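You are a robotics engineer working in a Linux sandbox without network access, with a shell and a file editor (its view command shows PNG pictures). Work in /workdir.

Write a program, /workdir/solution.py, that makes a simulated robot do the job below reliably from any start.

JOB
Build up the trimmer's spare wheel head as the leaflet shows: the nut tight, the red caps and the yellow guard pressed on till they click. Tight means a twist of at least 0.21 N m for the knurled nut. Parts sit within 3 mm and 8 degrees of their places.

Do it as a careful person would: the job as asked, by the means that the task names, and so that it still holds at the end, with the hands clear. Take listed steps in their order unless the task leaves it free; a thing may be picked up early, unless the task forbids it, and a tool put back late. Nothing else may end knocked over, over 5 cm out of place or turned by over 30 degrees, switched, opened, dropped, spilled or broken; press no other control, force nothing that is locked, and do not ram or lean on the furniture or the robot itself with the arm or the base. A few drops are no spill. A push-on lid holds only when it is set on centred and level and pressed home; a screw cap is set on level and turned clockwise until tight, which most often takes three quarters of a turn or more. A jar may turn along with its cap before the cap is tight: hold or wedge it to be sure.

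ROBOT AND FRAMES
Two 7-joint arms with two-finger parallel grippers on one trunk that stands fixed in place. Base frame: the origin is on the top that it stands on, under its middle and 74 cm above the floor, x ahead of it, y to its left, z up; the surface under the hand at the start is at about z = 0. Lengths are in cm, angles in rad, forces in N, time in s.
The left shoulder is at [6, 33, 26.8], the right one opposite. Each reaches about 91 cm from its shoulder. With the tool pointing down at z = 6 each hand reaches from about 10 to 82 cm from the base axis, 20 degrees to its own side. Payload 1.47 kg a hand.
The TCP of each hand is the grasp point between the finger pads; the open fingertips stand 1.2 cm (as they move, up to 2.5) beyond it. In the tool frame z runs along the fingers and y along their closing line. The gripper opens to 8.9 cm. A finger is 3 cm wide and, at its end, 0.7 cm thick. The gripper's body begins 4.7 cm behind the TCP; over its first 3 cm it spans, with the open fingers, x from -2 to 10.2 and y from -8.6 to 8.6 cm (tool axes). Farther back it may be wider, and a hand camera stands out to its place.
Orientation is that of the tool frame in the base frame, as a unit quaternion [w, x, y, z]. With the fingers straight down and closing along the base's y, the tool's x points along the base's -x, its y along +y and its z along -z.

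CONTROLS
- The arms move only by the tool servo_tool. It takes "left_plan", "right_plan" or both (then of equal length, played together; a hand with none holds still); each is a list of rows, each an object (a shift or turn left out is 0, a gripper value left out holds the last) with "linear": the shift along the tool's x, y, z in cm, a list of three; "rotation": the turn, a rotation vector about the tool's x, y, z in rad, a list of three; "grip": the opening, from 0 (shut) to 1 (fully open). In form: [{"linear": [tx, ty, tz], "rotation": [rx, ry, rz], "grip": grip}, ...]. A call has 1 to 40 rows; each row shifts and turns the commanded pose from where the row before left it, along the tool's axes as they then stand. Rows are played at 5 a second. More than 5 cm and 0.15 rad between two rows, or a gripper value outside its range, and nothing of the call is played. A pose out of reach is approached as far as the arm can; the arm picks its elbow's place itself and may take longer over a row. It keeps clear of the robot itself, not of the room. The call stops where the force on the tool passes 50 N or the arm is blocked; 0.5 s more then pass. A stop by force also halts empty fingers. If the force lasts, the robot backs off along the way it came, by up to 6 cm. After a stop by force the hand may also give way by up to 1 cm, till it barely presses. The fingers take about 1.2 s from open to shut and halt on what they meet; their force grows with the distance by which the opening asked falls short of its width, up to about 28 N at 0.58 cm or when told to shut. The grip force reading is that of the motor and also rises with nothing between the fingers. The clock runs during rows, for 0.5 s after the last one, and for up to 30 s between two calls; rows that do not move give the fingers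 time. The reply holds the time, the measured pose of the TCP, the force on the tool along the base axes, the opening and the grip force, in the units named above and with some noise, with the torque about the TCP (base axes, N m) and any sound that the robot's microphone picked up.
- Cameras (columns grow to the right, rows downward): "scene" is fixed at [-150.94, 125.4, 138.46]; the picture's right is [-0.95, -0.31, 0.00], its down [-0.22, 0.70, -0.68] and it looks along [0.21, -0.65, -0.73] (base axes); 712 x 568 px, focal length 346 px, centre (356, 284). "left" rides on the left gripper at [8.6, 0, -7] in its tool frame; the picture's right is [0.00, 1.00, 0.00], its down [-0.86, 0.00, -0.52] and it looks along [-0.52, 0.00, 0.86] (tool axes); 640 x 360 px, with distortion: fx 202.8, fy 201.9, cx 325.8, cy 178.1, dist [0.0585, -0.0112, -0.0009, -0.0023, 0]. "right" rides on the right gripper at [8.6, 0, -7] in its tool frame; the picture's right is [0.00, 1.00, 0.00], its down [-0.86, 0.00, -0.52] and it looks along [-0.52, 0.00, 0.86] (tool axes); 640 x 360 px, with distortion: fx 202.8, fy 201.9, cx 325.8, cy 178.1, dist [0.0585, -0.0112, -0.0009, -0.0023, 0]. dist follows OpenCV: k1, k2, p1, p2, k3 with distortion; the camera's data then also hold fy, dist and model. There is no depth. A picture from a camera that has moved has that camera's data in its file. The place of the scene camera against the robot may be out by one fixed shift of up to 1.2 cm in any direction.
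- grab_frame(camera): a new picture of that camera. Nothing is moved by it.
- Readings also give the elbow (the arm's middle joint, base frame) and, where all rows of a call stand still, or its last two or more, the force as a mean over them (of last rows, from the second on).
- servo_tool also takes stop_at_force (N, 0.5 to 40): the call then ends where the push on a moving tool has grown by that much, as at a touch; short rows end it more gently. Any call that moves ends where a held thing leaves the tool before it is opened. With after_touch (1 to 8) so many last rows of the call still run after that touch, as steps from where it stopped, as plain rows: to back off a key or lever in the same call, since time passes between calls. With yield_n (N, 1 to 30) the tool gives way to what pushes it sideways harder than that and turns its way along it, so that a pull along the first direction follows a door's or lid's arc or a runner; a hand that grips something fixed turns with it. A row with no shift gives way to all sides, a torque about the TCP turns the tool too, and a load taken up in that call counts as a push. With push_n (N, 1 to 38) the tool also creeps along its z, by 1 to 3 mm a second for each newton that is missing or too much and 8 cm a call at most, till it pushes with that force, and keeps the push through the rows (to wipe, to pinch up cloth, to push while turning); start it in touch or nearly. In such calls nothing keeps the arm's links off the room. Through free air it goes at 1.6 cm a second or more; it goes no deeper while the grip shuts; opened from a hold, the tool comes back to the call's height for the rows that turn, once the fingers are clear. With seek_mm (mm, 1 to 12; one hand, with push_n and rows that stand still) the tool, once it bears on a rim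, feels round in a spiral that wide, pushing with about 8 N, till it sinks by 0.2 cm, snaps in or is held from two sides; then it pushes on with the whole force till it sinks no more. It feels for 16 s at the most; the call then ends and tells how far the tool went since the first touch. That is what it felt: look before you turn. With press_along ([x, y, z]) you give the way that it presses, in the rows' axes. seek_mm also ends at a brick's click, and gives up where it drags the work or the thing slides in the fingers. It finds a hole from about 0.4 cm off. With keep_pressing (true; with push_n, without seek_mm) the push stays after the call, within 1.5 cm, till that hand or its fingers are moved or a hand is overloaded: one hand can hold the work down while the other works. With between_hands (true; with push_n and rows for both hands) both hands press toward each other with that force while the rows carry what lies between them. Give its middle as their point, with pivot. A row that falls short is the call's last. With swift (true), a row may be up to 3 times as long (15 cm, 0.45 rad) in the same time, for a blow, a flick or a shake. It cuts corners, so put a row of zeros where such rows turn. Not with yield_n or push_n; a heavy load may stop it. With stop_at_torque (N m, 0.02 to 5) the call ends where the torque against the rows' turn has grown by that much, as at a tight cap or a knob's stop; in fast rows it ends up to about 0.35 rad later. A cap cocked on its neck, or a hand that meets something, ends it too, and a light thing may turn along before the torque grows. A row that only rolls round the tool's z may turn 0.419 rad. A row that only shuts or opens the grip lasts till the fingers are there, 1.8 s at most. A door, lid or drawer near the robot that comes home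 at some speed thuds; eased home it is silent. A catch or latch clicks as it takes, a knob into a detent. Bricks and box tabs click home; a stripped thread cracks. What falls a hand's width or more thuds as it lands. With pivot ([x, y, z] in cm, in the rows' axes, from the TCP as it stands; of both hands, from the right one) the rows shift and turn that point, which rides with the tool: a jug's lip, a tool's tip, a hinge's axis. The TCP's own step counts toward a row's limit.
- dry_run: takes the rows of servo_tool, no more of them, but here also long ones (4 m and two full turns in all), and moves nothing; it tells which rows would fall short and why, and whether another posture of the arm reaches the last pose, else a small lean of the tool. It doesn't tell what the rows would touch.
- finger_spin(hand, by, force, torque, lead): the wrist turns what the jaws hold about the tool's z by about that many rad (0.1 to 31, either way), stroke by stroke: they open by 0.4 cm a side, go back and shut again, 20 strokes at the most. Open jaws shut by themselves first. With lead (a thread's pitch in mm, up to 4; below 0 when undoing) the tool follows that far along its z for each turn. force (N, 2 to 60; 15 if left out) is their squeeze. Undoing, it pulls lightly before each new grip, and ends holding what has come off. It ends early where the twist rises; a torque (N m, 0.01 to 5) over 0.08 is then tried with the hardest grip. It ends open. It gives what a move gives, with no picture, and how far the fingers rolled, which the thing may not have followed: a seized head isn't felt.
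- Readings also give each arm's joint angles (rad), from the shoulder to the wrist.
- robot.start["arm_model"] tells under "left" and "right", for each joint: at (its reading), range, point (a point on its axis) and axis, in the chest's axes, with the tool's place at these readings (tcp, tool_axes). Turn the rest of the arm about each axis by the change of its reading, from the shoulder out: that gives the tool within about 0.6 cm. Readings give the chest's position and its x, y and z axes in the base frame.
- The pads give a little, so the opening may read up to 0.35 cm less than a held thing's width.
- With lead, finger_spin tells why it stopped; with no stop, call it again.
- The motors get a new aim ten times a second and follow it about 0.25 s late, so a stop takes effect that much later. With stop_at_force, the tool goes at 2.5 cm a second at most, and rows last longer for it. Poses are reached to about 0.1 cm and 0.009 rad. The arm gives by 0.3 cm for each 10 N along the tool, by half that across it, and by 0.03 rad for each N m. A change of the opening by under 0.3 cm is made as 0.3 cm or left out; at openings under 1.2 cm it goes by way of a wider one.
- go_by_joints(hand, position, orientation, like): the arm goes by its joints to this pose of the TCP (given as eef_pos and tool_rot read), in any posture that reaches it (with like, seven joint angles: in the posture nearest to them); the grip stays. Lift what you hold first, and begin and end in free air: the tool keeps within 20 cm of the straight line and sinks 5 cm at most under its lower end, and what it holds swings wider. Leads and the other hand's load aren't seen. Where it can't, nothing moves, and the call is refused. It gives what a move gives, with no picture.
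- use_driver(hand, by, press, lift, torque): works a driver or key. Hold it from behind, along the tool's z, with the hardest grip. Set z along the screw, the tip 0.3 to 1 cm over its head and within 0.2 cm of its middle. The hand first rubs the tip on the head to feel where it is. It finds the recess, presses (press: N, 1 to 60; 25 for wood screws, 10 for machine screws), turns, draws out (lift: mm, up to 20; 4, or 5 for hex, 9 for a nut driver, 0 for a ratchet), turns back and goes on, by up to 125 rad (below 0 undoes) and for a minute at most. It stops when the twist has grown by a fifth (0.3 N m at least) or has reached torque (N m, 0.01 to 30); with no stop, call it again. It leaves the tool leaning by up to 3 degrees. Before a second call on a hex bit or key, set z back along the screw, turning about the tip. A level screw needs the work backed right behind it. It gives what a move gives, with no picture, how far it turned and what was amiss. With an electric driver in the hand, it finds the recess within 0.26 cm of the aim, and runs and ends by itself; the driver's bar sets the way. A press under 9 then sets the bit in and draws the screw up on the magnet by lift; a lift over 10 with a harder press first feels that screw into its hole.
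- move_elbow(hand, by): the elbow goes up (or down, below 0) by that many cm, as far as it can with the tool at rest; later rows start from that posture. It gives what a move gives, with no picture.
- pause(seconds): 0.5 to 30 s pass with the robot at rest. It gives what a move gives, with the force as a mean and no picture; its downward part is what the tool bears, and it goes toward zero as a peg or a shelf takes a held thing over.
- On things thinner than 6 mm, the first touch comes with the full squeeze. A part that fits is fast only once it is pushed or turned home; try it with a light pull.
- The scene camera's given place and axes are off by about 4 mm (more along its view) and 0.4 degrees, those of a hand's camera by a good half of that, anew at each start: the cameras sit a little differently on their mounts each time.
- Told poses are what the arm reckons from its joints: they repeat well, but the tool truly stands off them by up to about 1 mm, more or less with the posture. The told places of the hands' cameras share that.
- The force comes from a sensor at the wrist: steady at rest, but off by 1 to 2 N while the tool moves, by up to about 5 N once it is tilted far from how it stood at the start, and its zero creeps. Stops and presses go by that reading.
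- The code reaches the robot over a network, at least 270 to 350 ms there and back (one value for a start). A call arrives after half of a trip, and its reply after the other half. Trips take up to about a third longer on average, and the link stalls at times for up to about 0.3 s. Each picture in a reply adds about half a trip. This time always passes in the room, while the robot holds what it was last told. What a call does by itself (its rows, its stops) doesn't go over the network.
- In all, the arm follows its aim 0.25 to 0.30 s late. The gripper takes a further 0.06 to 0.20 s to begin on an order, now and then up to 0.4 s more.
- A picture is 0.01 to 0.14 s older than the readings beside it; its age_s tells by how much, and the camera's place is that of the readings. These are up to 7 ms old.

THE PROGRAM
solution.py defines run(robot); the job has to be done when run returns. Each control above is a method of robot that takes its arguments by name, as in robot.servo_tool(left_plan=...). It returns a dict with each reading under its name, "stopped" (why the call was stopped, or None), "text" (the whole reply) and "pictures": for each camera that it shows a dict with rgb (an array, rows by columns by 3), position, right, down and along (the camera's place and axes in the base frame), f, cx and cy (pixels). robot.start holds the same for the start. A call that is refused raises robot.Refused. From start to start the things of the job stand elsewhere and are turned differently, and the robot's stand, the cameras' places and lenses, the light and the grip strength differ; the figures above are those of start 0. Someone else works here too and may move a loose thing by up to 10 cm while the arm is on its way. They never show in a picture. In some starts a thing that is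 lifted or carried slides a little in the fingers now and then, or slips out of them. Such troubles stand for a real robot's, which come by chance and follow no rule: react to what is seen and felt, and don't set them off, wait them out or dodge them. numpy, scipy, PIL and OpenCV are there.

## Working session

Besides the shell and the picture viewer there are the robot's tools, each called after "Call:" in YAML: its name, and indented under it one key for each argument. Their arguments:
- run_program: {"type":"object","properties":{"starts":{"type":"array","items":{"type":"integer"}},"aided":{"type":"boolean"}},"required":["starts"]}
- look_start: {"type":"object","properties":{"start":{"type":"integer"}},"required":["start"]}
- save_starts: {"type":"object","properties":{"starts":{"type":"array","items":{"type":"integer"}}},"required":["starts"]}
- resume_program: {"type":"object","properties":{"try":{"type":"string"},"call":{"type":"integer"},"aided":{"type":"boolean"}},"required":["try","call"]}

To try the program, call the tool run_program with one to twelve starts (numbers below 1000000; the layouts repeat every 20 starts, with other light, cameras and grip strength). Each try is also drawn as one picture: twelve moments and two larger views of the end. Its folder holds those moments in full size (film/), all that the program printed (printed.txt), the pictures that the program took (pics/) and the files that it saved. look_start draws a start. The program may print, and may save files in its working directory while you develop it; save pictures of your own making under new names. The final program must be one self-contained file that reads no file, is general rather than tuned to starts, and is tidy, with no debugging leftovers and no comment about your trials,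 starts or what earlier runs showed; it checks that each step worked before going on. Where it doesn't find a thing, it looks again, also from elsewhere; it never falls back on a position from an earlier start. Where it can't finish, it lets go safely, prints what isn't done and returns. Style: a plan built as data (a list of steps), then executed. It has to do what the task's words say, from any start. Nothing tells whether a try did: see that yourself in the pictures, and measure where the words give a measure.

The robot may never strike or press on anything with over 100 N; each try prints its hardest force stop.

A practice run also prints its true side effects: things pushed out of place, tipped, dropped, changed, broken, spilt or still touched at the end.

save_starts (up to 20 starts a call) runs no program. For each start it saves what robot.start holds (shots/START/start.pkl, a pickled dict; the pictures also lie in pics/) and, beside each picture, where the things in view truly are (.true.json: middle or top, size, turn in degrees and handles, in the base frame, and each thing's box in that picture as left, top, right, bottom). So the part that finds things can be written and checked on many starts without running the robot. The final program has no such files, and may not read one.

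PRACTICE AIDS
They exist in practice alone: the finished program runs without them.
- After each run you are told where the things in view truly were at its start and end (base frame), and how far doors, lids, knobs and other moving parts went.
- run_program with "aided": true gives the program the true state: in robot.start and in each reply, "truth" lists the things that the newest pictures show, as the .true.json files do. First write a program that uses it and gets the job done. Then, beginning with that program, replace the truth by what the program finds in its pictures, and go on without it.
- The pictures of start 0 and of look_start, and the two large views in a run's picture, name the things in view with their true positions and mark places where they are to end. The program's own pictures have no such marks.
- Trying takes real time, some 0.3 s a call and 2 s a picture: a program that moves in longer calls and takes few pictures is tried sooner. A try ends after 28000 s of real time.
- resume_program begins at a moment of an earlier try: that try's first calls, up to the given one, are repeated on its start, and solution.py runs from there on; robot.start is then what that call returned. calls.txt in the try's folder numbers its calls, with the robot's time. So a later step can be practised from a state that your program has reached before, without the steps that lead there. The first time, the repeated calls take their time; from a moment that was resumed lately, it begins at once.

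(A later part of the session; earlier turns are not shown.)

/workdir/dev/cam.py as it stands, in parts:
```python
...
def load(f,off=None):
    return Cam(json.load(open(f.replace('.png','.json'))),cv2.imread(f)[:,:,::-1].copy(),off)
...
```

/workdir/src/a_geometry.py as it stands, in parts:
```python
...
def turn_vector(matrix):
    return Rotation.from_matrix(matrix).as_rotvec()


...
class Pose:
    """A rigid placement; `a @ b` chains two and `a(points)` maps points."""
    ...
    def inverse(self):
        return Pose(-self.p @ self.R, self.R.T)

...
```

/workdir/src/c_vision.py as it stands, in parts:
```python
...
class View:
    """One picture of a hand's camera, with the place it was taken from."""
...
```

```bash
cd /workdir; cat src/b_things.py; cat src/c_vision.py
```

```text
# ---------------------------------------------------------------- the things of the job

DECK = 4.6
BOARD_TOP = .9
LEFT_SPINDLE, RIGHT_SPINDLE, STUD, DOWEL = (0., 1.45), (0., -2.), (-5.82, -.56), (-3.8, -.56)
GUARD_PINS = [(4.52, 1.92), (4.52, -1.92)]


def casting_shape(P):
    return Shape(
    [cushion(P['bx'], P['by'], P['bc'], 0, P['bh'], P['bf']), cushion(P['dx'], P['dy'], P['dc'], P['bh'], P['dh'], P['df'])]
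    + [prism(circle(P['or'], x, y, 16), P['bh'], P['oh']) for x in (-P['ox'], P['ox']) for y in (-P['oy'], P['oy'])]
    + [prism(circle(P['sr'], P['sx'], P[y], 16), P['dh'], P['sh']) for y in ('s1', 's2')]
    + [prism(circle(P['tr'], P['tx'], P['ty'], 16), P['dh'], P['th']), prism(circle(P['wr'], P['wx'], P['ty'], 16), P['dh'], P['wh'])]
    + [prism(circle(P['gr'], P['gx'], y, 16), P['dh'], P['gh']) for y in (P['gy'], -P['gy'])], spacing=.3)
CP=dict(bx=9.2,by=7.8,bc=1.5,bh=1.6,bf=.4,dx=7.75,dy=4.55,dc=1.2,dh=4.6,df=.4,ox=7.2,oy=6.33,oh=1.85,sr=.37,sx=0,s1=1.45,s2=-2.,sh=7.35,tr=.3,tx=-5.82,ty=-.56,th=7.3,wr=.3,wx=-3.8,wh=5.65,gr=.28,gx=4.52,gy=1.92,gh=5.35,**{'or':.65})
CASTING = casting_shape(CP)


# ---------------------------------------------------------------- seeing

def fingertip(gap):
    """How far the fingertips stand beyond the TCP at an opening."""
    return np.sqrt(5.5 ** 2 - (gap / 2 - .888) ** 2) - 2.974


def finger_solids(gap):
    """Pad, backing, knuckle and link of both fingers, in the tool's frame."""
    y, z = gap / 2, fingertip(gap)
    link = np.vstack([box(-1.4, 1.4, y + .2, y + 2.1, z - 5.2, z - 3.9), box(-1.4, 1.4, 1.2, max(5.3, y + 3.6), -5.6, -4.7)])
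    finger = [box(-1.52, 1.52, y, y + .7, z - 3.9, z), box(-.8, .8, y + .6, y + 1.35, z - 4.2, z - .8), link]
    return finger + [solid * [1, -1, 1] for solid in finger]


_tilt = np.radians(31.1)
CAMERA_MOUNT = Pose((8.6, 0, -7), [[0, -np.cos(_tilt), -np.sin(_tilt)], [1, 0, 0], [0, -np.sin(_tilt), np.cos(_tilt)]])


def sample(image, pixels):
    """Bilinear values of an image at an array of (column, row)."""
    grid = pixels.reshape(len(pixels), -1, 2).astype(np.float32)
    values = cv2.remap(image, grid[..., 0], grid[..., 1], cv2.INTER_LINEAR, borderMode=cv2.BORDER_REPLICATE)
    return values.reshape(pixels.shape[:-1] + image.shape[2:])


class View:
    """One picture of a hand's camera, with the place it was taken from."""

    def __init__(self, picture, gap, mount_error=np.zeros(6)):
        u, _, vt = np.linalg.svd(np.array([picture['right'], picture['down'], picture['along']], float).T)
        self.told = Pose(picture['position'], u @ vt)
        self.tool = self.told @ CAMERA_MOUNT.inverse()
        self.correct(mount_error)
        self.focal = np.array([picture['f'], picture.get('fy', picture['f'])])
        self.centre = np.array([picture['cx'], picture['cy']])
        self.lens = np.array(picture.get('dist', np.zeros(5)), float)
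        self.image = cv2.GaussianBlur(np.asarray(picture['rgb'], np.float32), (0, 0), .6)
        self.size = np.array(self.image.shape[1::-1])
        self.fingers = Shape(finger_solids(gap), spacing=20)

    def correct(self, mount_error):
        self.camera = self.told @ Pose().nudged(mount_error)

    def project(self, points):
        local = (points - self.camera.p) @ self.camera.R
        flat = local[..., :2] / np.maximum(local[..., 2:], .1)
        flat *= np.minimum(1, 2.2 / (length(flat)[..., None] + 1e-9))
        x, y = flat[..., 0], flat[..., 1]
        k1, k2, p1, p2, k3 = self.lens
        r2 = x * x + y * y
        gain = 1 + r2 * (k1 + r2 * (k2 + r2 * k3))
        bent = np.stack([x * gain + 2 * p1 * x * y + p2 * (r2 + 2 * x * x),
                         y * gain + 2 * p2 * x * y + p1 * (r2 + 2 * y * y)], -1)
        return bent * self.focal + self.centre

    def on_plane(self, pixels, z):
        """Where the rays through the pixels meet the level plane at height z."""
        flat = (np.asarray(pixels, float).reshape(-1, 1, 2) - self.centre) / self.focal
        flat = cv2.undistortPointsIter(flat, np.eye(3), self.lens, None, None, (3, 20, 1e-7)).reshape(-1, 2)
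        rays = np.c_[flat, np.ones(len(flat))] @ self.camera.R.T
        return self.camera.p + rays * ((z - self.camera.p[2]) / np.minimum(rays[:, 2], -1e-3))[:, None]

    def shows(self, points, others=()):
        """Tells for each point whether it is in the picture and not behind a finger or another thing."""
        pixels = self.project(points)
        seen = ((pixels > 3) & (pixels < self.size - [4, 24])).all(1)
        for shape, pose, margin in [(self.fingers, self.tool, .08)] + [(s, p, -.02) for s, p in others]:
            back = pose.inverse()
            seen &= ~shape.hides(back(self.camera.p), back(points), margin)
        return seen


class Outline:
    """The edges of a shape as a view should show them, and the search for them in its picture."""

    def __init__(self, view, shape, pose, others=()):
        index = shape.edges(pose.inverse()(view.camera.p))
        index = index[view.shows(pose(shape.points[index]), others)] if len(index) else index
        self.view, self.index, self.points = view, index, shape.points[index]
        self.pixels = view.project(pose(self.points))
        along = view.project(pose(self.points + shape.steps[index])) - self.pixels
        self.weight = np.minimum(length(along), 4)
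        self.along = along / (length(along)[:, None] + 1e-9)
        self.across = self.along[:, ::-1] * [1, -1]

    def contrast(self, reach):
        """Offsets across the edges, and the relative contrast at each, as points by offsets."""
        offsets = np.arange(-np.ceil(reach) - 1, np.ceil(reach) + 1.25, .5)
        line = self.pixels[:, None] + offsets[:, None] * self.across[:, None]
        colours = sum(sample(self.view.image, line + side * self.along[:, None]) for side in (-1, 0, 1)) / 3
        step = length(colours[:, 2:] - colours[:, :-2])
        return offsets[1:-1], step, np.sqrt(length(colours[:, 1:-1]) + 40)

    def match(self, reach):
        """For each point: the offset of the likeliest edge, and how clear that edge is (0 to 1)."""
        offsets, step, scale = self.contrast(reach)
        before, here, after = step[:, :-2], step[:, 1:-1], step[:, 2:]
        clear = (here / scale[:, 1:-1]) ** 2
        clear = np.where((here >= before) & (here > after), clear / (clear + .5), 0)
        best = (clear * np.exp(-(offsets[1:-1] / reach) ** 2)).argmax(1)
        at = np.arange(len(best)), best
        fine = .25 * (after[at] - before[at]) / np.maximum(2 * here[at] - before[at] - after[at], 1e-6)
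        return offsets[1:-1][best] + np.clip(fine, -.25, .25), clear[at]


def fit(views, shape, place, spread, reaches=(4, 2.5, 1.5, 1.5), others=()):
    """Finds the unknowns with which the shape's edges fall on edges in the pictures.

    place(unknowns, view) gives the shape's pose (and may correct the view); spread tells how far
    each unknown is expected to be from 0. Returns the unknowns and the share of edges found.
    """
    spread = np.asarray(spread, float)
    unknowns, support = np.zeros(len(spread)), 0.
    for reach in reaches:
        slopes, misses, weights, total = [], [], [], 1e-9
        for view in views:
            outline = Outline(view, shape, place(unknowns, view), others)
            if len(outline.index) < 4:
                continue
            miss, clear = outline.match(reach)
            moved = [view.project(place(unknowns + step, view)(outline.points)) for step in np.eye(len(spread)) * 1e-4]
            slopes.append(((np.array(moved) - outline.pixels) * outline.across).sum(2).T / 1e-4)
            misses.append(miss)
            weights.append(clear * outline.weight)
            total += outline.weight.sum()
        if not slopes:
            break
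        slopes, misses, weights = np.vstack(slopes), np.concatenate(misses), np.concatenate(weights)
        change = np.zeros(len(spread))
        for _ in range(6):
            trust = weights / (1 + ((misses - slopes @ change) / (.4 * reach)) ** 2) ** 2
            change = np.linalg.solve((slopes.T * trust) @ slopes + np.diag(spread ** -2),
                                     (slopes.T * trust) @ misses - unknowns / spread ** 2)
        unknowns = unknowns + change
        support = (weights * np.exp(-((misses - slopes @ change) / .9) ** 2)).sum() / total
    for view in views:
        place(unknowns, view)
    return unknowns, support
```

```bash
cd /workdir; cat dev/v.py; cat dev/lib2.py; cat dev/bundle.py; cat dev/show.py
```

```text
import json,glob,sys,os
import numpy as np, cv2
np.set_printoptions(precision=3,suppress=True,linewidth=200)
for _f in sorted(glob.glob('/workdir/src/[a-d]_*.py')): exec(compile(open(_f).read(),_f,'exec'))
def pics(run,start): return [f for f in sorted(glob.glob(f'/workdir/runs/{run:03d}_start{start}/pics/*.png')) if '/000_' not in f]
def picture(f):
    d=json.load(open(f[:-4]+'.json')); d['rgb']=cv2.imread(f)[:,:,::-1].copy(); return d
def view(f,gap=8.87,err=np.zeros(6)):
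    v=View(picture(f),gap,err); v.f=f; return v
def overlay(v,items,sc=4,pad=14,gamma=.7,size=None,others=()):
    os_=[Outline(v,s,p,others) for s,p in items]; px=np.vstack([o.pixels for o in os_]+[v.project(p(s.middle))[None] for s,p in items])
    lo=np.floor(px.min(0)-pad).astype(int); hi=np.ceil(px.max(0)+pad).astype(int)
    if size: sc=size/max(hi-lo)
    M=np.array([[-sc,0,sc*hi[0]],[0,-sc,sc*hi[1]]],float)
    im=cv2.warpAffine((255*(picture(v.f)['rgb']/255)**gamma).astype(np.uint8),M,tuple(((hi-lo)*sc).astype(int)),flags=cv2.INTER_CUBIC)
    for o in os_:
        for q in o.pixels:
            cv2.circle(im,tuple(np.round((hi-q)*sc*8).astype(int)),6,(255,0,255),-1,cv2.LINE_AA,3)
    return im
def montage(ims,cols,out='/tmp/a.png'):
    h=max(i.shape[0] for i in ims); w=max(i.shape[1] for i in ims); rows=(len(ims)+cols-1)//cols
    M=np.zeros((rows*h,cols*w,3),np.uint8)
    for k,i in enumerate(ims): M[k//cols*h:k//cols*h+i.shape[0],k%cols*w:k%cols*w+i.shape[1]]=i
    cv2.imwrite(out,M[:,:,::-1])
def label(im,t):
    cv2.putText(im,t,(3,12),0,.42,(255,255,0),1,cv2.LINE_AA); return im
import numpy as np, json, pickle
from scipy.spatial.transform import Rotation as Rot
DOWN = np.diag([-1.,1,-1])
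def Rz(a): return Rot.from_rotvec([0,0,np.radians(a)]).as_matrix()
def Ry(a): return Rot.from_rotvec([0,np.radians(a),0]).as_matrix()
def q2R(q): return Rot.from_quat([q[1],q[2],q[3],q[0]]).as_matrix()
def R2q(R):
    q=Rot.from_matrix(R).as_quat(); return [float(q[3]),float(q[0]),float(q[1]),float(q[2])]
def down(yaw=0., pitch=0.): return Rz(yaw)@Ry(-pitch)@DOWN
def tip(gap): return 1.23+np.sqrt(5.5**2-(gap/2-.888)**2)-4.204
def wrap(a): return (a+180)%360-180
class Arm:
    def __init__(s,robot,h):
        s.r=robot; s.h=h; s.side=1 if h=='left' else -1; s.last=robot.start; s.sync(); s.truth=[]
    def pose(s): return np.array(s.last[s.h+'_eef_pos'],float), q2R(s.last[s.h+'_tool_rot'])
    def radial(s,p): return np.degrees(np.arctan2(p[1]-33*s.side,p[0]-6))
    def sync(s):
        s.p,s.R=s.pose()
    def angles(s):
        y=s.R[:,1]; yaw=np.degrees(np.arctan2(-y[0],y[1])); z=Rz(-yaw)@s.R[:,2]
        pitch=np.degrees(np.arctan2(z[0],-z[2]))
        est=180+s.side*np.degrees(s.last[s.h+'_joint angles'][6])
        return est+wrap(yaw-s.radial(s.p)-est),pitch
    def show(s,tag):
        p,R=s.pose(); h=s.h; L=s.last
        extra=[l for l in L['text'].split('\n') if not l.startswith(('time','left_','right_','chest','left joints','right joints'))]
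        print(f"{h[0]} {tag:14s} t={L['time']} p={p} dr={np.round(np.degrees(Rot.from_matrix(R@s.R.T).as_rotvec()),1)} F={L[h+'_contact_force']} M={L[h+'_moment']} gap={L[h+'_finger_gap']} gf={L[h+'_grasp_force']} q={np.round(L[h+'_joint angles'],2).tolist()}",[e[:300] for e in extra] or '')
    def servo(s,rows,**k):
        for i in range(0,len(rows),40):
            s.last=s.r.servo_tool(**{s.h+'_plan':rows[i:i+40]},**k)
            if s.last['stopped'] or 'out of reach' in s.last['text']: break
        return s.last
    def rows(s,p,yaw,pitch,step):
        phi0,pit0=s.angles(); pitch=pit0 if pitch is None else pitch
        if yaw is None:
            yaw=phi0+s.radial(s.p); phi=yaw-s.radial(p)
        else: phi=(yaw-s.radial(p))%360
        turn=abs(phi+s.radial(p)-phi0-s.radial(s.p))
        n=max(1,int(np.ceil(max(np.linalg.norm(p-s.p)/step,np.hypot(turn,pitch-pit0)/7.5))))
        rows=[];P,R=s.p,s.R; y0=phi0+s.radial(s.p); y1=phi+s.radial(p)
        for i in range(1,n+1):
            f=i/n; P1=s.p+(p-s.p)*f; R1=down(y0+(y1-y0)*f,pit0+(pitch-pit0)*f)
            rows.append({'linear':(R.T@(P1-P)).tolist(),'rotation':Rot.from_matrix(R.T@R1).as_rotvec().tolist()}); P,R=P1,R1
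        return rows,R
    def move(s,p,yaw=None,pitch=None,step=4.,gap=None,**k):
        p=np.array(p,float); rows,R=s.rows(p,yaw,pitch,step)
        if gap is not None:
            for r in rows: r['grip']=min(1,gap/8.87)
        s.servo(rows,**k); s.p,s.R=p,R
        if s.last['stopped'] or 'push_n' in k: s.sync()
        elif 'out of reach' in s.last['text']: s.show('SHORT'); s.sync()
        elif np.linalg.norm(s.pose()[0]-p)>.3: s.show('FAR'); s.sync()
        return s.last
    def grip(s,gap): s.servo([{'grip':min(1,gap/8.87)}])
    def grab(s): 
        r=s.r.grab_frame(camera=s.h); s.truth=r.get('truth'); return r
def near(truth,name,xy):
    c=[t for t in truth if t['name']==name]
    return min(c,key=lambda t:np.hypot(t['centre'][0]-xy[0],t['centre'][1]-xy[1])) if c else None
exec(open('dev/v.py').read())
from scipy.spatial import cKDTree
import pickle,scipy.sparse as sp
CS={21:(33,-3),22:(28,12),23:(28,2),25:(33,-8),26:(33,7),33:(28,-3)}
G=[]
for s in CS:
    for h in ('left','right'):
        G.append(dict(s=s,h=h,c=level(*CS[s],0),V=[view(f) for f in pics(11,s) if h in f[-10:]],x=np.zeros(9)))
def place(g,x,v,j=np.zeros(6)):
    v.correct(x[:6]); return g['c'].nudged(np.r_[x[6:8],0,0,0,x[8]]+j)
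SP=np.r_[[.25]*3,[.005]*3,.1,.1,.003]; SJ=np.r_[[.02]*3,[.0007]*3]
for g in G:
    g['x'],sup=fit(g['V'],CASTING,lambda x,v:place(g,x,v),SP,(6,4,2.5,2)); g['j']=np.zeros((len(g['V']),6))
P=dict(CP); keys=list(P)
for it in range(5):
    S=casting_shape(P); SS=[casting_shape({**P,k:P[k]+.02}) for k in keys]
    rows=[];r=[];w=[]; nk=len(keys); n=nk+sum(9+6*len(g['V']) for g in G); col=nk; pri=[np.full(nk,.3)]; cur=[np.zeros(nk)]
    for g in G:
        c0=col; col+=9; pri.append(SP); cur.append(g['x'])
        for i,v in enumerate(g['V']):
            pose=place(g,g['x'],v,g['j'][i]); o=Outline(v,S,pose); miss,clear=o.match(2 if it<2 else 1.5)
            J=np.zeros((len(miss),n),np.float32)
            for k,S2 in enumerate(SS):
                idx=S2.edges(pose.inverse()(v.camera.p)); px=v.project(pose(S2.points[idx])); al=v.project(pose(S2.points[idx]+S2.steps[idx]))-px; al/=length(al)[:,None]+1e-9
                f=lambda px,al:np.c_[px,6*(al[:,0]**2-al[:,1]**2),12*al[:,0]*al[:,1]]
                d,m=cKDTree(f(px,al)).query(f(o.pixels,o.along)); nrm=al[m][:,::-1]*[1,-1]; nrm*=np.sign((nrm*o.across).sum(1))[:,None]
                sh=((px[m]-o.pixels)*(nrm+o.across)/2).sum(1); J[:,k]=np.where((d<4)&(abs(sh)<.7),sh,0)/.02
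            for k in range(9): J[:,c0+k]=((v.project(place(g,g['x']+np.eye(9)[k]*1e-4,v,g['j'][i])(o.points))-o.pixels)*o.across).sum(1)/1e-4
            for k in range(6): J[:,col+k]=((v.project(place(g,g['x'],v,g['j'][i]+np.eye(6)[k]*1e-4)(o.points))-o.pixels)*o.across).sum(1)/1e-4
            col+=6; pri.append(SJ); cur.append(g['j'][i]); rows.append(sp.csr_matrix(J,dtype=float)); r.append(miss); w.append(clear*o.weight*.3)
    J=sp.vstack(rows); r=np.concatenate(r); w=np.concatenate(w); pri=np.concatenate(pri); cur=np.concatenate(cur); d=np.zeros(n)
    for _ in range(8):
        t=w/(1+((r-J@d)/.7)**2)**2; A=(J.T@sp.diags(t)@J).toarray()+np.diag(pri**-2); d=np.linalg.solve(A,J.T@(t*r)-cur/pri**2)
    for k,key in enumerate(keys): P[key]=round(float(P[key]+d[k]),3)
    col=nk
    for g in G:
        g['x']=g['x']+d[col:col+9]; col+=9; m=6*len(g['V']); g['j']=g['j']+d[col:col+m].reshape(-1,6); col+=m
    print(it,(w*np.exp(-((r-J@d)/.9)**2)).sum()/w.sum(),P,flush=True)
for g in G: print(g['s'],g['h'],g['x'][:3],g['x'][3:6]*1e3,g['x'][6:8],round(g['x'][8]*1e3,1),g['j'][:,:3].std(0))
pickle.dump((P,[(g['s'],g['h'],g['x'],g['j']) for g in G]),open('/tmp/bundle.pkl','wb'))
import sys,cv2,numpy as np,glob,os
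# show.py out scale cols files...   file may be  RUN_START#k  e.g. 8_3#0 (k-th picture after the start) ; @x0,y0,x1,y1 crops
out=sys.argv[1]; sc=float(sys.argv[2]); cols=int(sys.argv[3]); ims=[]
if os.path.exists(out): os.remove(out)
for f in sys.argv[4:]:
    crop=None
    if '@' in f: f,c=f.split('@'); crop=[int(x) for x in c.split(',')]
    if '#' in f:
        d,k=f.split('#'); r,s=d.split('_'); fs=[x for x in sorted(glob.glob(f'runs/{int(r):03d}_start{s}/pics/*.png')) if '/000_' not in x]; f=fs[int(k)]
    im=cv2.imread(f)
    if crop: im=im[crop[1]:crop[3],crop[0]:crop[2]]
    im=cv2.resize(im[::-1,::-1],None,fx=sc,fy=sc,interpolation=cv2.INTER_CUBIC)
    cv2.putText(im,f.replace('runs/','').replace('/pics','').replace('start',''),(4,14),0,.45,(0,255,255),1)
    ims.append(im)
h=max(i.shape[0] for i in ims); w=max(i.shape[1] for i in ims)
rows=(len(ims)+cols-1)//cols
M=np.zeros((rows*h,cols*w,3),np.uint8)
for k,i in enumerate(ims): M[k//cols*h:k//cols*h+i.shape[0],k%cols*w:k%cols*w+i.shape[1]]=i
cv2.imwrite(out,M)
```

```bash
cd /workdir; ls runs | head -60; cat runs/008_start2/truth.json | head -c 3500; echo; ls runs/008_start2 runs/008_start2/pics; cat runs/008_start2/pics/001_left.json; cat solution.py
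```

```text
002_start1
003_start0
004_start0
005_start0
006_start0
007_start0
008_start0
008_start1
008_start2
008_start3
008_start4
008_start5
008_start6
008_start7
008_start8
008_start9
009_start10
009_start11
009_start12
009_start13
009_start14
009_start15
009_start16
009_start17
009_start18
009_start19
010_start0
011_start21
011_start22
011_start23
011_start25
011_start26
011_start33
[{"name": "flanged bush", "centre": [40.2, 29.6, 1.0], "size": [1.9, 1.9, 2.0], "yaw": -80.0, "tilt": 0, "foot_top_z": [0.0, 2.0]}, {"name": "flanged bush", "centre": [26.3, -11.0, 1.9], "size": [1.9, 1.9, 2.0], "yaw": -173.0, "tilt": 0, "foot_top_z": [0.9, 2.9]}, {"name": "dust shield", "centre": [28.4, 38.5, 2.3], "size": [8.0, 4.5, 2.0], "yaw": -178.0, "tilt": 6, "foot_top_z": [0.9, 3.7]}, {"name": "spare feed wheel", "centre": [20.7, -23.2, 1.5], "size": [3.9, 3.9, 1.2], "yaw": 122.0, "tilt": 0, "foot_top_z": [0.9, 2.1]}, {"name": "spare pinch wheel", "centre": [31.8, -10.1, 1.5], "size": [2.7, 2.7, 1.2], "yaw": -85.0, "tilt": 0, "foot_top_z": [0.9, 2.1]}, {"name": "edge guide", "centre": [20.8, 37.3, 1.7], "size": [2.6, 5.1, 1.6], "yaw": 31.0, "tilt": 0, "foot_top_z": [0.9, 2.5]}, {"name": "spindle cap", "centre": [27.7, -23.0, 1.7], "size": [1.7, 1.7, 1.6], "yaw": 99.0, "tilt": 0, "foot_top_z": [0.9, 2.5]}, {"name": "spindle cap", "centre": [24.5, 45.5, 1.7], "size": [1.7, 1.7, 1.6], "yaw": -126.0, "tilt": 0, "foot_top_z": [0.9, 2.5]}, {"name": "knurled nut", "centre": [30.4, -14.9, 1.7], "size": [2.8, 2.8, 1.6], "yaw": -158.0, "tilt": 0, "foot_top_z": [0.9, 2.5]}, {"name": "finger guard", "centre": [31.7, 46.7, 3.1], "size": [5.6, 4.6, 4.3], "yaw": -90.0, "tilt": 0, "foot_top_z": [0.9, 5.2]}, {"name": "wheel head leaflet", "centre": [53.0, 7.2, 13.3], "size": [42.0, 19.3, 26.5],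 "yaw": -89.0, "tilt": 0, "foot_top_z": [0.0, 26.5]}, {"name": "wheel board", "centre": [26.9, -16.6, 0.5], "size": [22.0, 22.0, 0.9], "yaw": -85.0, "tilt": 0, "foot_top_z": [0.0, 0.9]}, {"name": "head casting", "centre": [28.0, 12.0, 3.7], "size": [15.6, 18.4, 7.4], "yaw": -90.0, "tilt": 0, "foot_top_z": [0.0, 7.4]}, {"name": "guard board", "centre": [27.0, 40.5, 0.8], "size": [22.0, 22.0, 1.6], "yaw": -90.0, "tilt": 0, "foot_top_z": [0.0, 1.6]}, {"name": "press plate board", "centre": [42.0, -16.0, -17.2], "size": [27.0, 30.0, 1.6], "yaw": -90.0, "tilt": 0, "foot_top_z": [-18.0, -16.4]}]
runs/008_start2:
calls.txt
film
film.png
pics
printed.txt
solution.py
truth.json

runs/008_start2/pics:
000_left.json
000_left.png
000_right.json
000_right.png
000_scene.json
000_scene.png
004_left.json
004_left.png
006_left.json
006_left.png
009_left.json
009_left.png
011_left.json
011_left.png
014_right.json
014_right.png
016_right.json
016_right.png
import numpy as np, json, pickle
from scipy.spatial.transform import Rotation as Rot
DOWN = np.diag([-1.,1,-1])
def Rz(a): return Rot.from_rotvec([0,0,np.radians(a)]).as_matrix()
def Ry(a): return Rot.from_rotvec([0,np.radians(a),0]).as_matrix()
def q2R(q): return Rot.from_quat([q[1],q[2],q[3],q[0]]).as_matrix()
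def R2q(R):
    q=Rot.from_matrix(R).as_quat(); return [float(q[3]),float(q[0]),float(q[1]),float(q[2])]
def down(yaw=0., pitch=0.): return Rz(yaw)@Ry(-pitch)@DOWN
def tip(gap): return 1.23+np.sqrt(5.5**2-(gap/2-.888)**2)-4.204
def wrap(a): return (a+180)%360-180
class Arm:
    def __init__(s,robot,h):
        s.r=robot; s.h=h; s.side=1 if h=='left' else -1; s.last=robot.start; s.sync(); s.truth=[]
    def pose(s): return np.array(s.last[s.h+'_eef_pos'],float), q2R(s.last[s.h+'_tool_rot'])
    def radial(s,p): return np.degrees(np.arctan2(p[1]-33*s.side,p[0]-6))
    def sync(s):
        s.p,s.R=s.pose()
    def angles(s):
        y=s.R[:,1]; yaw=np.degrees(np.arctan2(-y[0],y[1])); z=Rz(-yaw)@s.R[:,2]
        pitch=np.degrees(np.arctan2(z[0],-z[2]))
        est=180+s.side*np.degrees(s.last[s.h+'_joint angles'][6])
        return est+wrap(yaw-s.radial(s.p)-est),pitch
    def show(s,tag):
        p,R=s.pose(); h=s.h; L=s.last
        extra=[l for l in L['text'].split('\n') if not l.startswith(('time','left_','right_','chest','left joints','right joints'))]
        print(f"{h[0]} {tag:14s} t={L['time']} p={p} dr={np.round(np.degrees(Rot.from_matrix(R@s.R.T).as_rotvec()),1)} F={L[h+'_contact_force']} M={L[h+'_moment']} gap={L[h+'_finger_gap']} gf={L[h+'_grasp_force']} q={np.round(L[h+'_joint angles'],2).tolist()}",[e[:300] for e in extra] or '')
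    def servo(s,rows,**k):
        for i in range(0,len(rows),40):
            s.last=s.r.servo_tool(**{s.h+'_plan':rows[i:i+40]},**k)
            if s.last['stopped'] or 'out of reach' in s.last['text']: break
        return s.last
    def rows(s,p,yaw,pitch,step):
        phi0,pit0=s.angles(); pitch=pit0 if pitch is None else pitch
        if yaw is None:
            yaw=phi0+s.radial(s.p); phi=yaw-s.radial(p)
        else: phi=(yaw-s.radial(p))%360
        turn=abs(phi+s.radial(p)-phi0-s.radial(s.p))
        n=max(1,int(np.ceil(max(np.linalg.norm(p-s.p)/step,np.hypot(turn,pitch-pit0)/7.5))))
        rows=[];P,R=s.p,s.R; y0=phi0+s.radial(s.p); y1=phi+s.radial(p)
        for i in range(1,n+1):
            f=i/n; P1=s.p+(p-s.p)*f; R1=down(y0+(y1-y0)*f,pit0+(pitch-pit0)*f)
            rows.append({'linear':(R.T@(P1-P)).tolist(),'rotation':Rot.from_matrix(R.T@R1).as_rotvec().tolist()}); P,R=P1,R1
        return rows,R
    def move(s,p,yaw=None,pitch=None,step=4.,gap=None,**k):
        p=np.array(p,float); rows,R=s.rows(p,yaw,pitch,step)
        if gap is not None:
            for r in rows: r['grip']=min(1,gap/8.87)
        s.servo(rows,**k); s.p,s.R=p,R
        if s.last['stopped'] or 'push_n' in k: s.sync()
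        elif 'out of reach' in s.last['text']: s.show('SHORT'); s.sync()
        elif np.linalg.norm(s.pose()[0]-p)>.3: s.show('FAR'); s.sync()
        return s.last
    def grip(s,gap): s.servo([{'grip':min(1,gap/8.87)}])
    def grab(s): 
        r=s.r.grab_frame(camera=s.h); s.truth=r.get('truth'); return r
def near(truth,name,xy):
    c=[t for t in truth if t['name']==name]
    return min(c,key=lambda t:np.hypot(t['centre'][0]-xy[0],t['centre'][1]-xy[1])) if c else None
def run(robot):
    L,R=Arm(robot,'left'),Arm(robot,'right')
    C=np.array(near(robot.start['truth'],'head casting',(0,0))['centre'])*[1,1,0]
    R.move([30,-45,25],-90)
    for a in (L,R):
        s=a.side
        for yaw in (0,90*s,180*s):
            a.move(C+[0,0,13]+Rz(yaw)@[2,0,0],yaw,0); a.grab()
        a.move(C+[0,0,13]+Rz(135*s)@[4,0,0],135*s,-25); a.grab()
        a.move(C+[0,0,11],90*s,0); a.grab()
        a.move(C+[0,0,16]+Rz(45*s)@[-6,0,0],45*s,15); a.grab()
        a.move(C+[-5,0,11],0,0); a.grab()
        a.move([30,45*s,25],90*s)cat: runs/008_start2/pics/001_left.json: No such file or directory
```

View /workdir/start0/pics/000_scene.png

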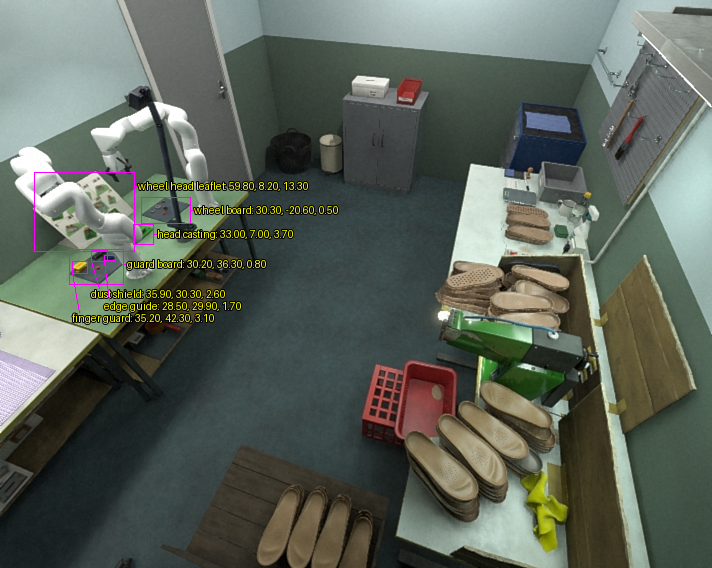

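```bash
cd /workdir; python dev/show.py /tmp/a.png 1 2 8_2#0 8_2#1 8_2#2 8_2#3 8_2#4 8_2#5
```

```text
(no output)
```

View /tmp/a.png

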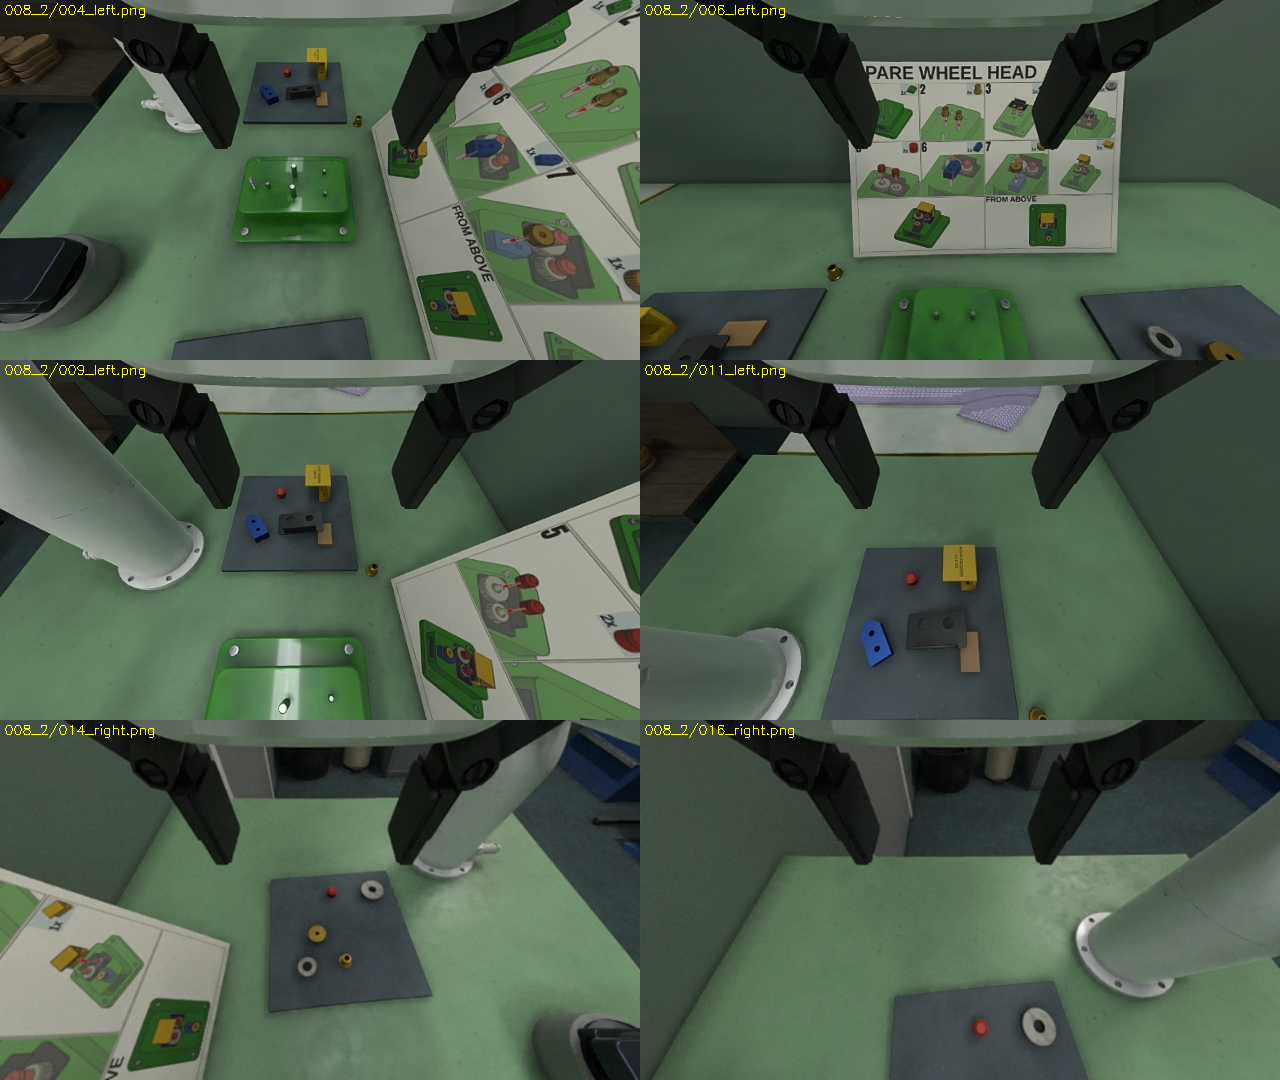

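```bash
cd /workdir; cat > /tmp/t.py <<'E'
import json,numpy as np
ab={'flanged bush':'B','dust shield':'S','spare feed wheel':'F','spare pinch wheel':'P','edge guide':'E','spindle cap':'C','knurled nut':'N','finger guard':'G','head casting':'H','wheel board':'wb','guard board':'gb'}
for s in range(20):
    T=json.load(open(f'runs/{8+s//10:03d}_start{s}/truth.json'))
    o=[]
    for t in T:
        a=ab.get(t['name'])
        if a:
            c=t['centre']; o.append(f"{a}{c[0]:.0f},{c[1]:.0f}"+(f"@{(t['yaw']+90+180)%360-180:.0f}" if a in('S','E','G','wb','gb') else '')+(f"t{t['tilt']}" if t['tilt'] else ''))
    print(s,' '.join(o))
E
python /tmp/t.py; cat runs/008_start2/pics/004_left.json; cat runs/008_start2/calls.txt | head -8 | cut -c1-300
```

```text
0 B37,-26 S36,30@172 F36,-20 P36,-15 E28,30@-166 C28,39 N30,-20 G35,42@-2 wb30,-21@-4 H33,7 gb30,36@-2 B16,22 C28,-15
1 B25,31 B35,-38 S26,19@4 F35,-33 P29,-26 E30,32@179 C28,-37 C33,22 N26,-32 G36,30@-175 H33,-3 wb30,-31@-2 gb32,26@0
2 B40,30 B26,-11 S28,38@-88t6 F21,-23 P32,-10 E21,37@121 C28,-23 C24,46 N30,-15 G32,47@0 wb27,-17@5 H28,12 gb27,40@0
3 S33,27@2 F20,-24 P33,-22 E21,30@2 C24,-30 C24,35 N25,-22 G29,37@-87 wb27,-26@0 H28,2 gb27,31@2 B12,10 B20,-33
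4 B44,18 B35,-17 S39,29@119 F31,-27 P30,-14 E25,30@-88 C38,-27 C31,32 N25,-21 G33,41@-154 wb31,-20@-3 H33,7 gb32,36@0
5 B32,-41 S38,17@-96 F26,-41 P37,-37 E28,18@-140 C26,-37 N26,-32 G36,28@-121 wb32,-36@-6 H33,-8 gb32,20@0 B18,4 C29,24
6 B35,-18 S38,31@-5 F28,-15 P31,-26 E26,34@-141 C27,40 G34,41@114 H33,7 wb29,-21@2 gb32,36@-5 B18,34t101 C26,-20 N26,-27
7 B17,25 B34,-19 S38,31@0 F30,-26 P28,-21 E26,42@90 C38,-20 C32,34 N38,-26 G37,42@0 H33,7 wb34,-24@-15 gb32,36@0
8 B30,24 B36,-27 S37,29@-13 F39,-21 P31,-27 E25,33@75 C33,-16 C28,42 N28,-17 G33,39@-19 H33,7 gb33,35@-13 wb34,-21@6
9 B39,-31 S30,32@-45 F32,-38 P27,-26 E26,19@-25 C34,-26 C33,24 N38,-36 G38,30@-4 H33,-3 gb33,24@-4 B10,18 wb33,-32@-3
10 B30,-33 S33,28@4 F20,-25 P28,-25 E22,28@-33 C21,-31 N26,-30 G32,37@0 wb25,-26@-11 H28,2 gb27,30@0 B18,20 C22,34
11 B34,14 B28,-28 S32,27@-3 F22,-32 P33,-26 E24,33@108 N21,-26 G31,37@175 H28,2 wb27,-26@0 gb26,32@-3 C19,35 C20,-20
12 B36,-25 S38,24@-5 F30,-32 P31,-23 E26,28@-5 C31,-27 C32,24 G33,34@144 wb31,-26@-11 H33,2 gb32,29@-5 B24,22 N26,-22
13 B33,10 B30,-37 S33,21@0 F22,-37 P31,-26 N32,-31 G29,31@-147 H28,-3 wb28,-33@18 gb27,26@0 E23,21@30 C20,32 C22,-29
14 B39,-37 S34,21@95t13 F31,-38 P36,-26 E25,20@5 C27,-32 C28,26 N26,-25 G36,28@178 wb32,-31@5 H33,-3 gb31,22@5 B21,28
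15 B46,10 B26,-29 S38,24@103t13 F34,-37 P39,-28 E29,24@157 C36,-32 C31,31 N32,-27 G37,32@7 H33,-3 gb33,25@7 wb31,-31@-27
16 B32,14t101 B30,-26 S32,24@-3 F27,-33 P33,-21 E21,27@-3 C23,-20 C26,31 N28,-21 G32,34@-3 wb30,-26@7 H28,2 gb27,28@-3
17 B38,-21 S38,31@0 F38,-28 P26,-20 E26,34@0 C32,31 N32,-26 G33,40@1 H33,7 wb32,-22@0 gb32,36@0 B18,16 C26,-14
18 B41,34t101 B23,-33 S33,24@3 F20,-26 P32,-20 E25,28@-58 C26,-27 C20,34 N34,-26 G31,35@3 wb27,-26@0 gb27,29@3 H28,2
19 B20,15 B25,-26 S38,30@-145 F38,-25 P32,-19 E25,34@125 C26,-16 C31,34 N37,-19 G34,42@-27 H33,7 wb31,-24@-9 gb32,36@-10
{"position": [30.92, -3.46, 31.01], "right": [-1.0, 0.0013, -0.0018], "down": [0.0002, 0.8574, 0.5146], "along": [0.0022, 0.5146, -0.8574], "f": 202.8, "cx": 325.8, "cy": 178.1, "fy": 201.9, "dist": [0.0585, -0.0112, -0.0009, -0.0023, 0], "model": "radial", "age_s": 0.049}1 3.4 s servo_tool
2 6.8 s servo_tool
3 7.1 s grab_frame
4 10.8 s servo_tool
5 11.2 s grab_frame
6 14.9 s servo_tool
7 15.3 s grab_frame
8 18.2 s servo_tool
```

```bash
cd /workdir; python - <<'E'
exec(open('dev/v.py').read())
import pickle
from scipy.spatial.transform import Rotation as Rot
for s in (0,3,7):
    try: S=pickle.load(open(f'shots/{s}/start.pkl','rb'))
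    except Exception as e: print(e); continue
    for h in ('left','right'):
        q=S[h+'_tool_rot']; T=Pose(S[h+'_eef_pos'],Rot.from_quat([*q[1:],q[0]]).as_matrix())
        v=View(S['pictures'][h],8.87); M=T.inverse()@v.told
        print(s,h,M.p,np.degrees(turn_vector(CAMERA_MOUNT.R.T@M.R)),S['pictures'][h]['f'],S['pictures'][h]['position'],S['pictures'][h]['down'])
print(S.keys())
E
```

```text
0 left [ 8.48 -0.07 -7.02] [-0.059 -0.04   0.008] 202.8 [35.73 24.15 40.1 ] [ 0.856 -0.     0.517]
0 right [ 8.554  0.076 -7.093] [-0.112 -0.01  -0.02 ] 202.8 [ 35.66 -13.44  33.85] [0.856 0.001 0.516]
3 left [ 8.66  -0.076 -7.02 ] [-0.071  0.015 -0.01 ] 202.8 [29.19  9.96 42.66] [ 0.856 -0.001  0.518]
3 right [ 8.52  -0.024 -7.07 ] [-0.157  0.075  0.016] 202.8 [ 30.11 -25.54  38.23] [0.855 0.001 0.519]
7 left [ 8.65  0.05 -7.01] [ 0.01   0.08  -0.098] 202.8 [26.33 17.64 40.52] [0.856 0.002 0.516]
7 right [ 8.55 -0.07 -7.05] [ 0.015  0.022 -0.114] 202.8 [ 27.14 -16.19  40.26] [0.856 0.002 0.516]
dict_keys(['stopped', 'text', 'time', 'left_eef_pos', 'left_tool_rot', 'left_contact_force', 'left_moment', 'left_finger_gap', 'left_grasp_force', 'left_joint angles', 'left_elbow', 'right_eef_pos', 'right_tool_rot', 'right_contact_force', 'right_moment', 'right_finger_gap', 'right_grasp_force', 'right_joint angles', 'right_elbow', 'chest position', 'chest axes', 'head pan, tilt', 'pictures', 'arm_model'])
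```

```bash
cd /workdir; cp src/b_things.py dev/casting_param.py; sed -e "s#^from scipy.spatial import cKDTree#exec(open('dev/casting_param.py').read())\nfrom scipy.spatial import cKDTree#" -e "s#^P=dict(CP); keys=list(P)#P=pickle.load(open('/tmp/bundle.pkl','rb'))[0]; P.update(dh=4.6,sh=7.33,th=7.32,wh=5.8,gh=5.55,bh=1.78,oh=1.85,dx=7.8,dy=4.6,bx=9.18,by=7.79); keys=[k for k in P if k not in ('dh','dx','dy')]#" -e "s#/tmp/bundle.pkl','wb'#/tmp/bundle2.pkl','wb'#" dev/bundle.py > /tmp/b2.py; time python /tmp/b2.py 2>&1 | tail -14 | cut -c1-520
```

```text
3 0.7851878002952493 {'bx': 9.165, 'by': 7.775, 'bc': 1.434, 'bh': 1.771, 'bf': 0.435, 'dx': 7.8, 'dy': 4.6, 'dc': 1.269, 'dh': 4.6, 'df': 0.28, 'ox': 7.209, 'oy': 6.321, 'oh': 1.804, 'sr': 0.391, 'sx': 0.006, 's1': 1.457, 's2': -1.998, 'sh': 7.264, 'tr': 0.288, 'tx': -5.816, 'ty': -0.572, 'th': 7.254, 'wr': 0.202, 'wx': -3.808, 'wh': 5.773, 'gr': 0.24, 'gx': 4.473, 'gy': 1.868, 'gh': 5.516, 'or': 0.56}
4 0.7850369238069614 {'bx': 9.164, 'by': 7.775, 'bc': 1.434, 'bh': 1.77, 'bf': 0.435, 'dx': 7.8, 'dy': 4.6, 'dc': 1.27, 'dh': 4.6, 'df': 0.282, 'ox': 7.208, 'oy': 6.32, 'oh': 1.804, 'sr': 0.391, 'sx': 0.006, 's1': 1.457, 's2': -1.998, 'sh': 7.261, 'tr': 0.288, 'tx': -5.815, 'ty': -0.572, 'th': 7.253, 'wr': 0.202, 'wx': -3.808, 'wh': 5.772, 'gr': 0.24, 'gx': 4.473, 'gy': 1.867, 'gh': 5.515, 'or': 0.56}
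21 left [ 0.093 -0.282  0.386] [ 0.104  0.78  -1.074] [-0.078 -0.013] -0.4 [0.013 0.006 0.01 ]
21 right [ 0.005 -0.143  0.1  ] [-4.65   0.173 -0.032] [0.056 0.01 ] 0.2 [0.01  0.011 0.009]
22 left [-0.033  0.022  0.174] [-7.509  5.237 -3.414] [0.148 0.012] -0.1 [0.005 0.007 0.015]
22 right [-0.112 -0.225 -0.276] [-7.899  0.769  4.025] [-0.086 -0.002] 1.2 [0.016 0.022 0.015]
23 left [-0.019 -0.069 -0.194] [-3.233  2.073  1.553] [-0.096  0.001] 0.7 [0.014 0.009 0.007]
23 right [0.254 0.104 0.178] [-7.776  2.48  -1.028] [ 0.102 -0.012] -0.1 [0.006 0.008 0.009]
25 left [-0.088 -0.194  0.275] [-5.058  1.016 -0.198] [0.115 0.02 ] 1.9 [0.007 0.013 0.008]
25 right [ 0.134  0.028 -0.348] [-1.648 -2.992  0.131] [-0.021  0.035] 0.4 [0.014 0.017 0.012]
26 left [ 0.196 -0.227  0.173] [-4.874 -2.516 -1.634] [0.043 0.134] 1.3 [0.016 0.015 0.007]
26 right [ 0.006 -0.118 -0.1  ] [ 0.179  0.912 -5.84 ] [-0.081  0.01 ] 0.6 [0.02  0.017 0.011]
33 left [-0.042 -0.025  0.023] [-0.372  3.482  2.855] [0.105 0.035] 0.4 [0.013 0.009 0.009]
33 right [ 0.027 -0.099 -0.259] [-8.516 -3.067 -2.195] [-0.041  0.025] 1.3 [0.015 0.011 0.009]
real	0m53.478s
user	0m52.949s
sys	0m0.548s
```

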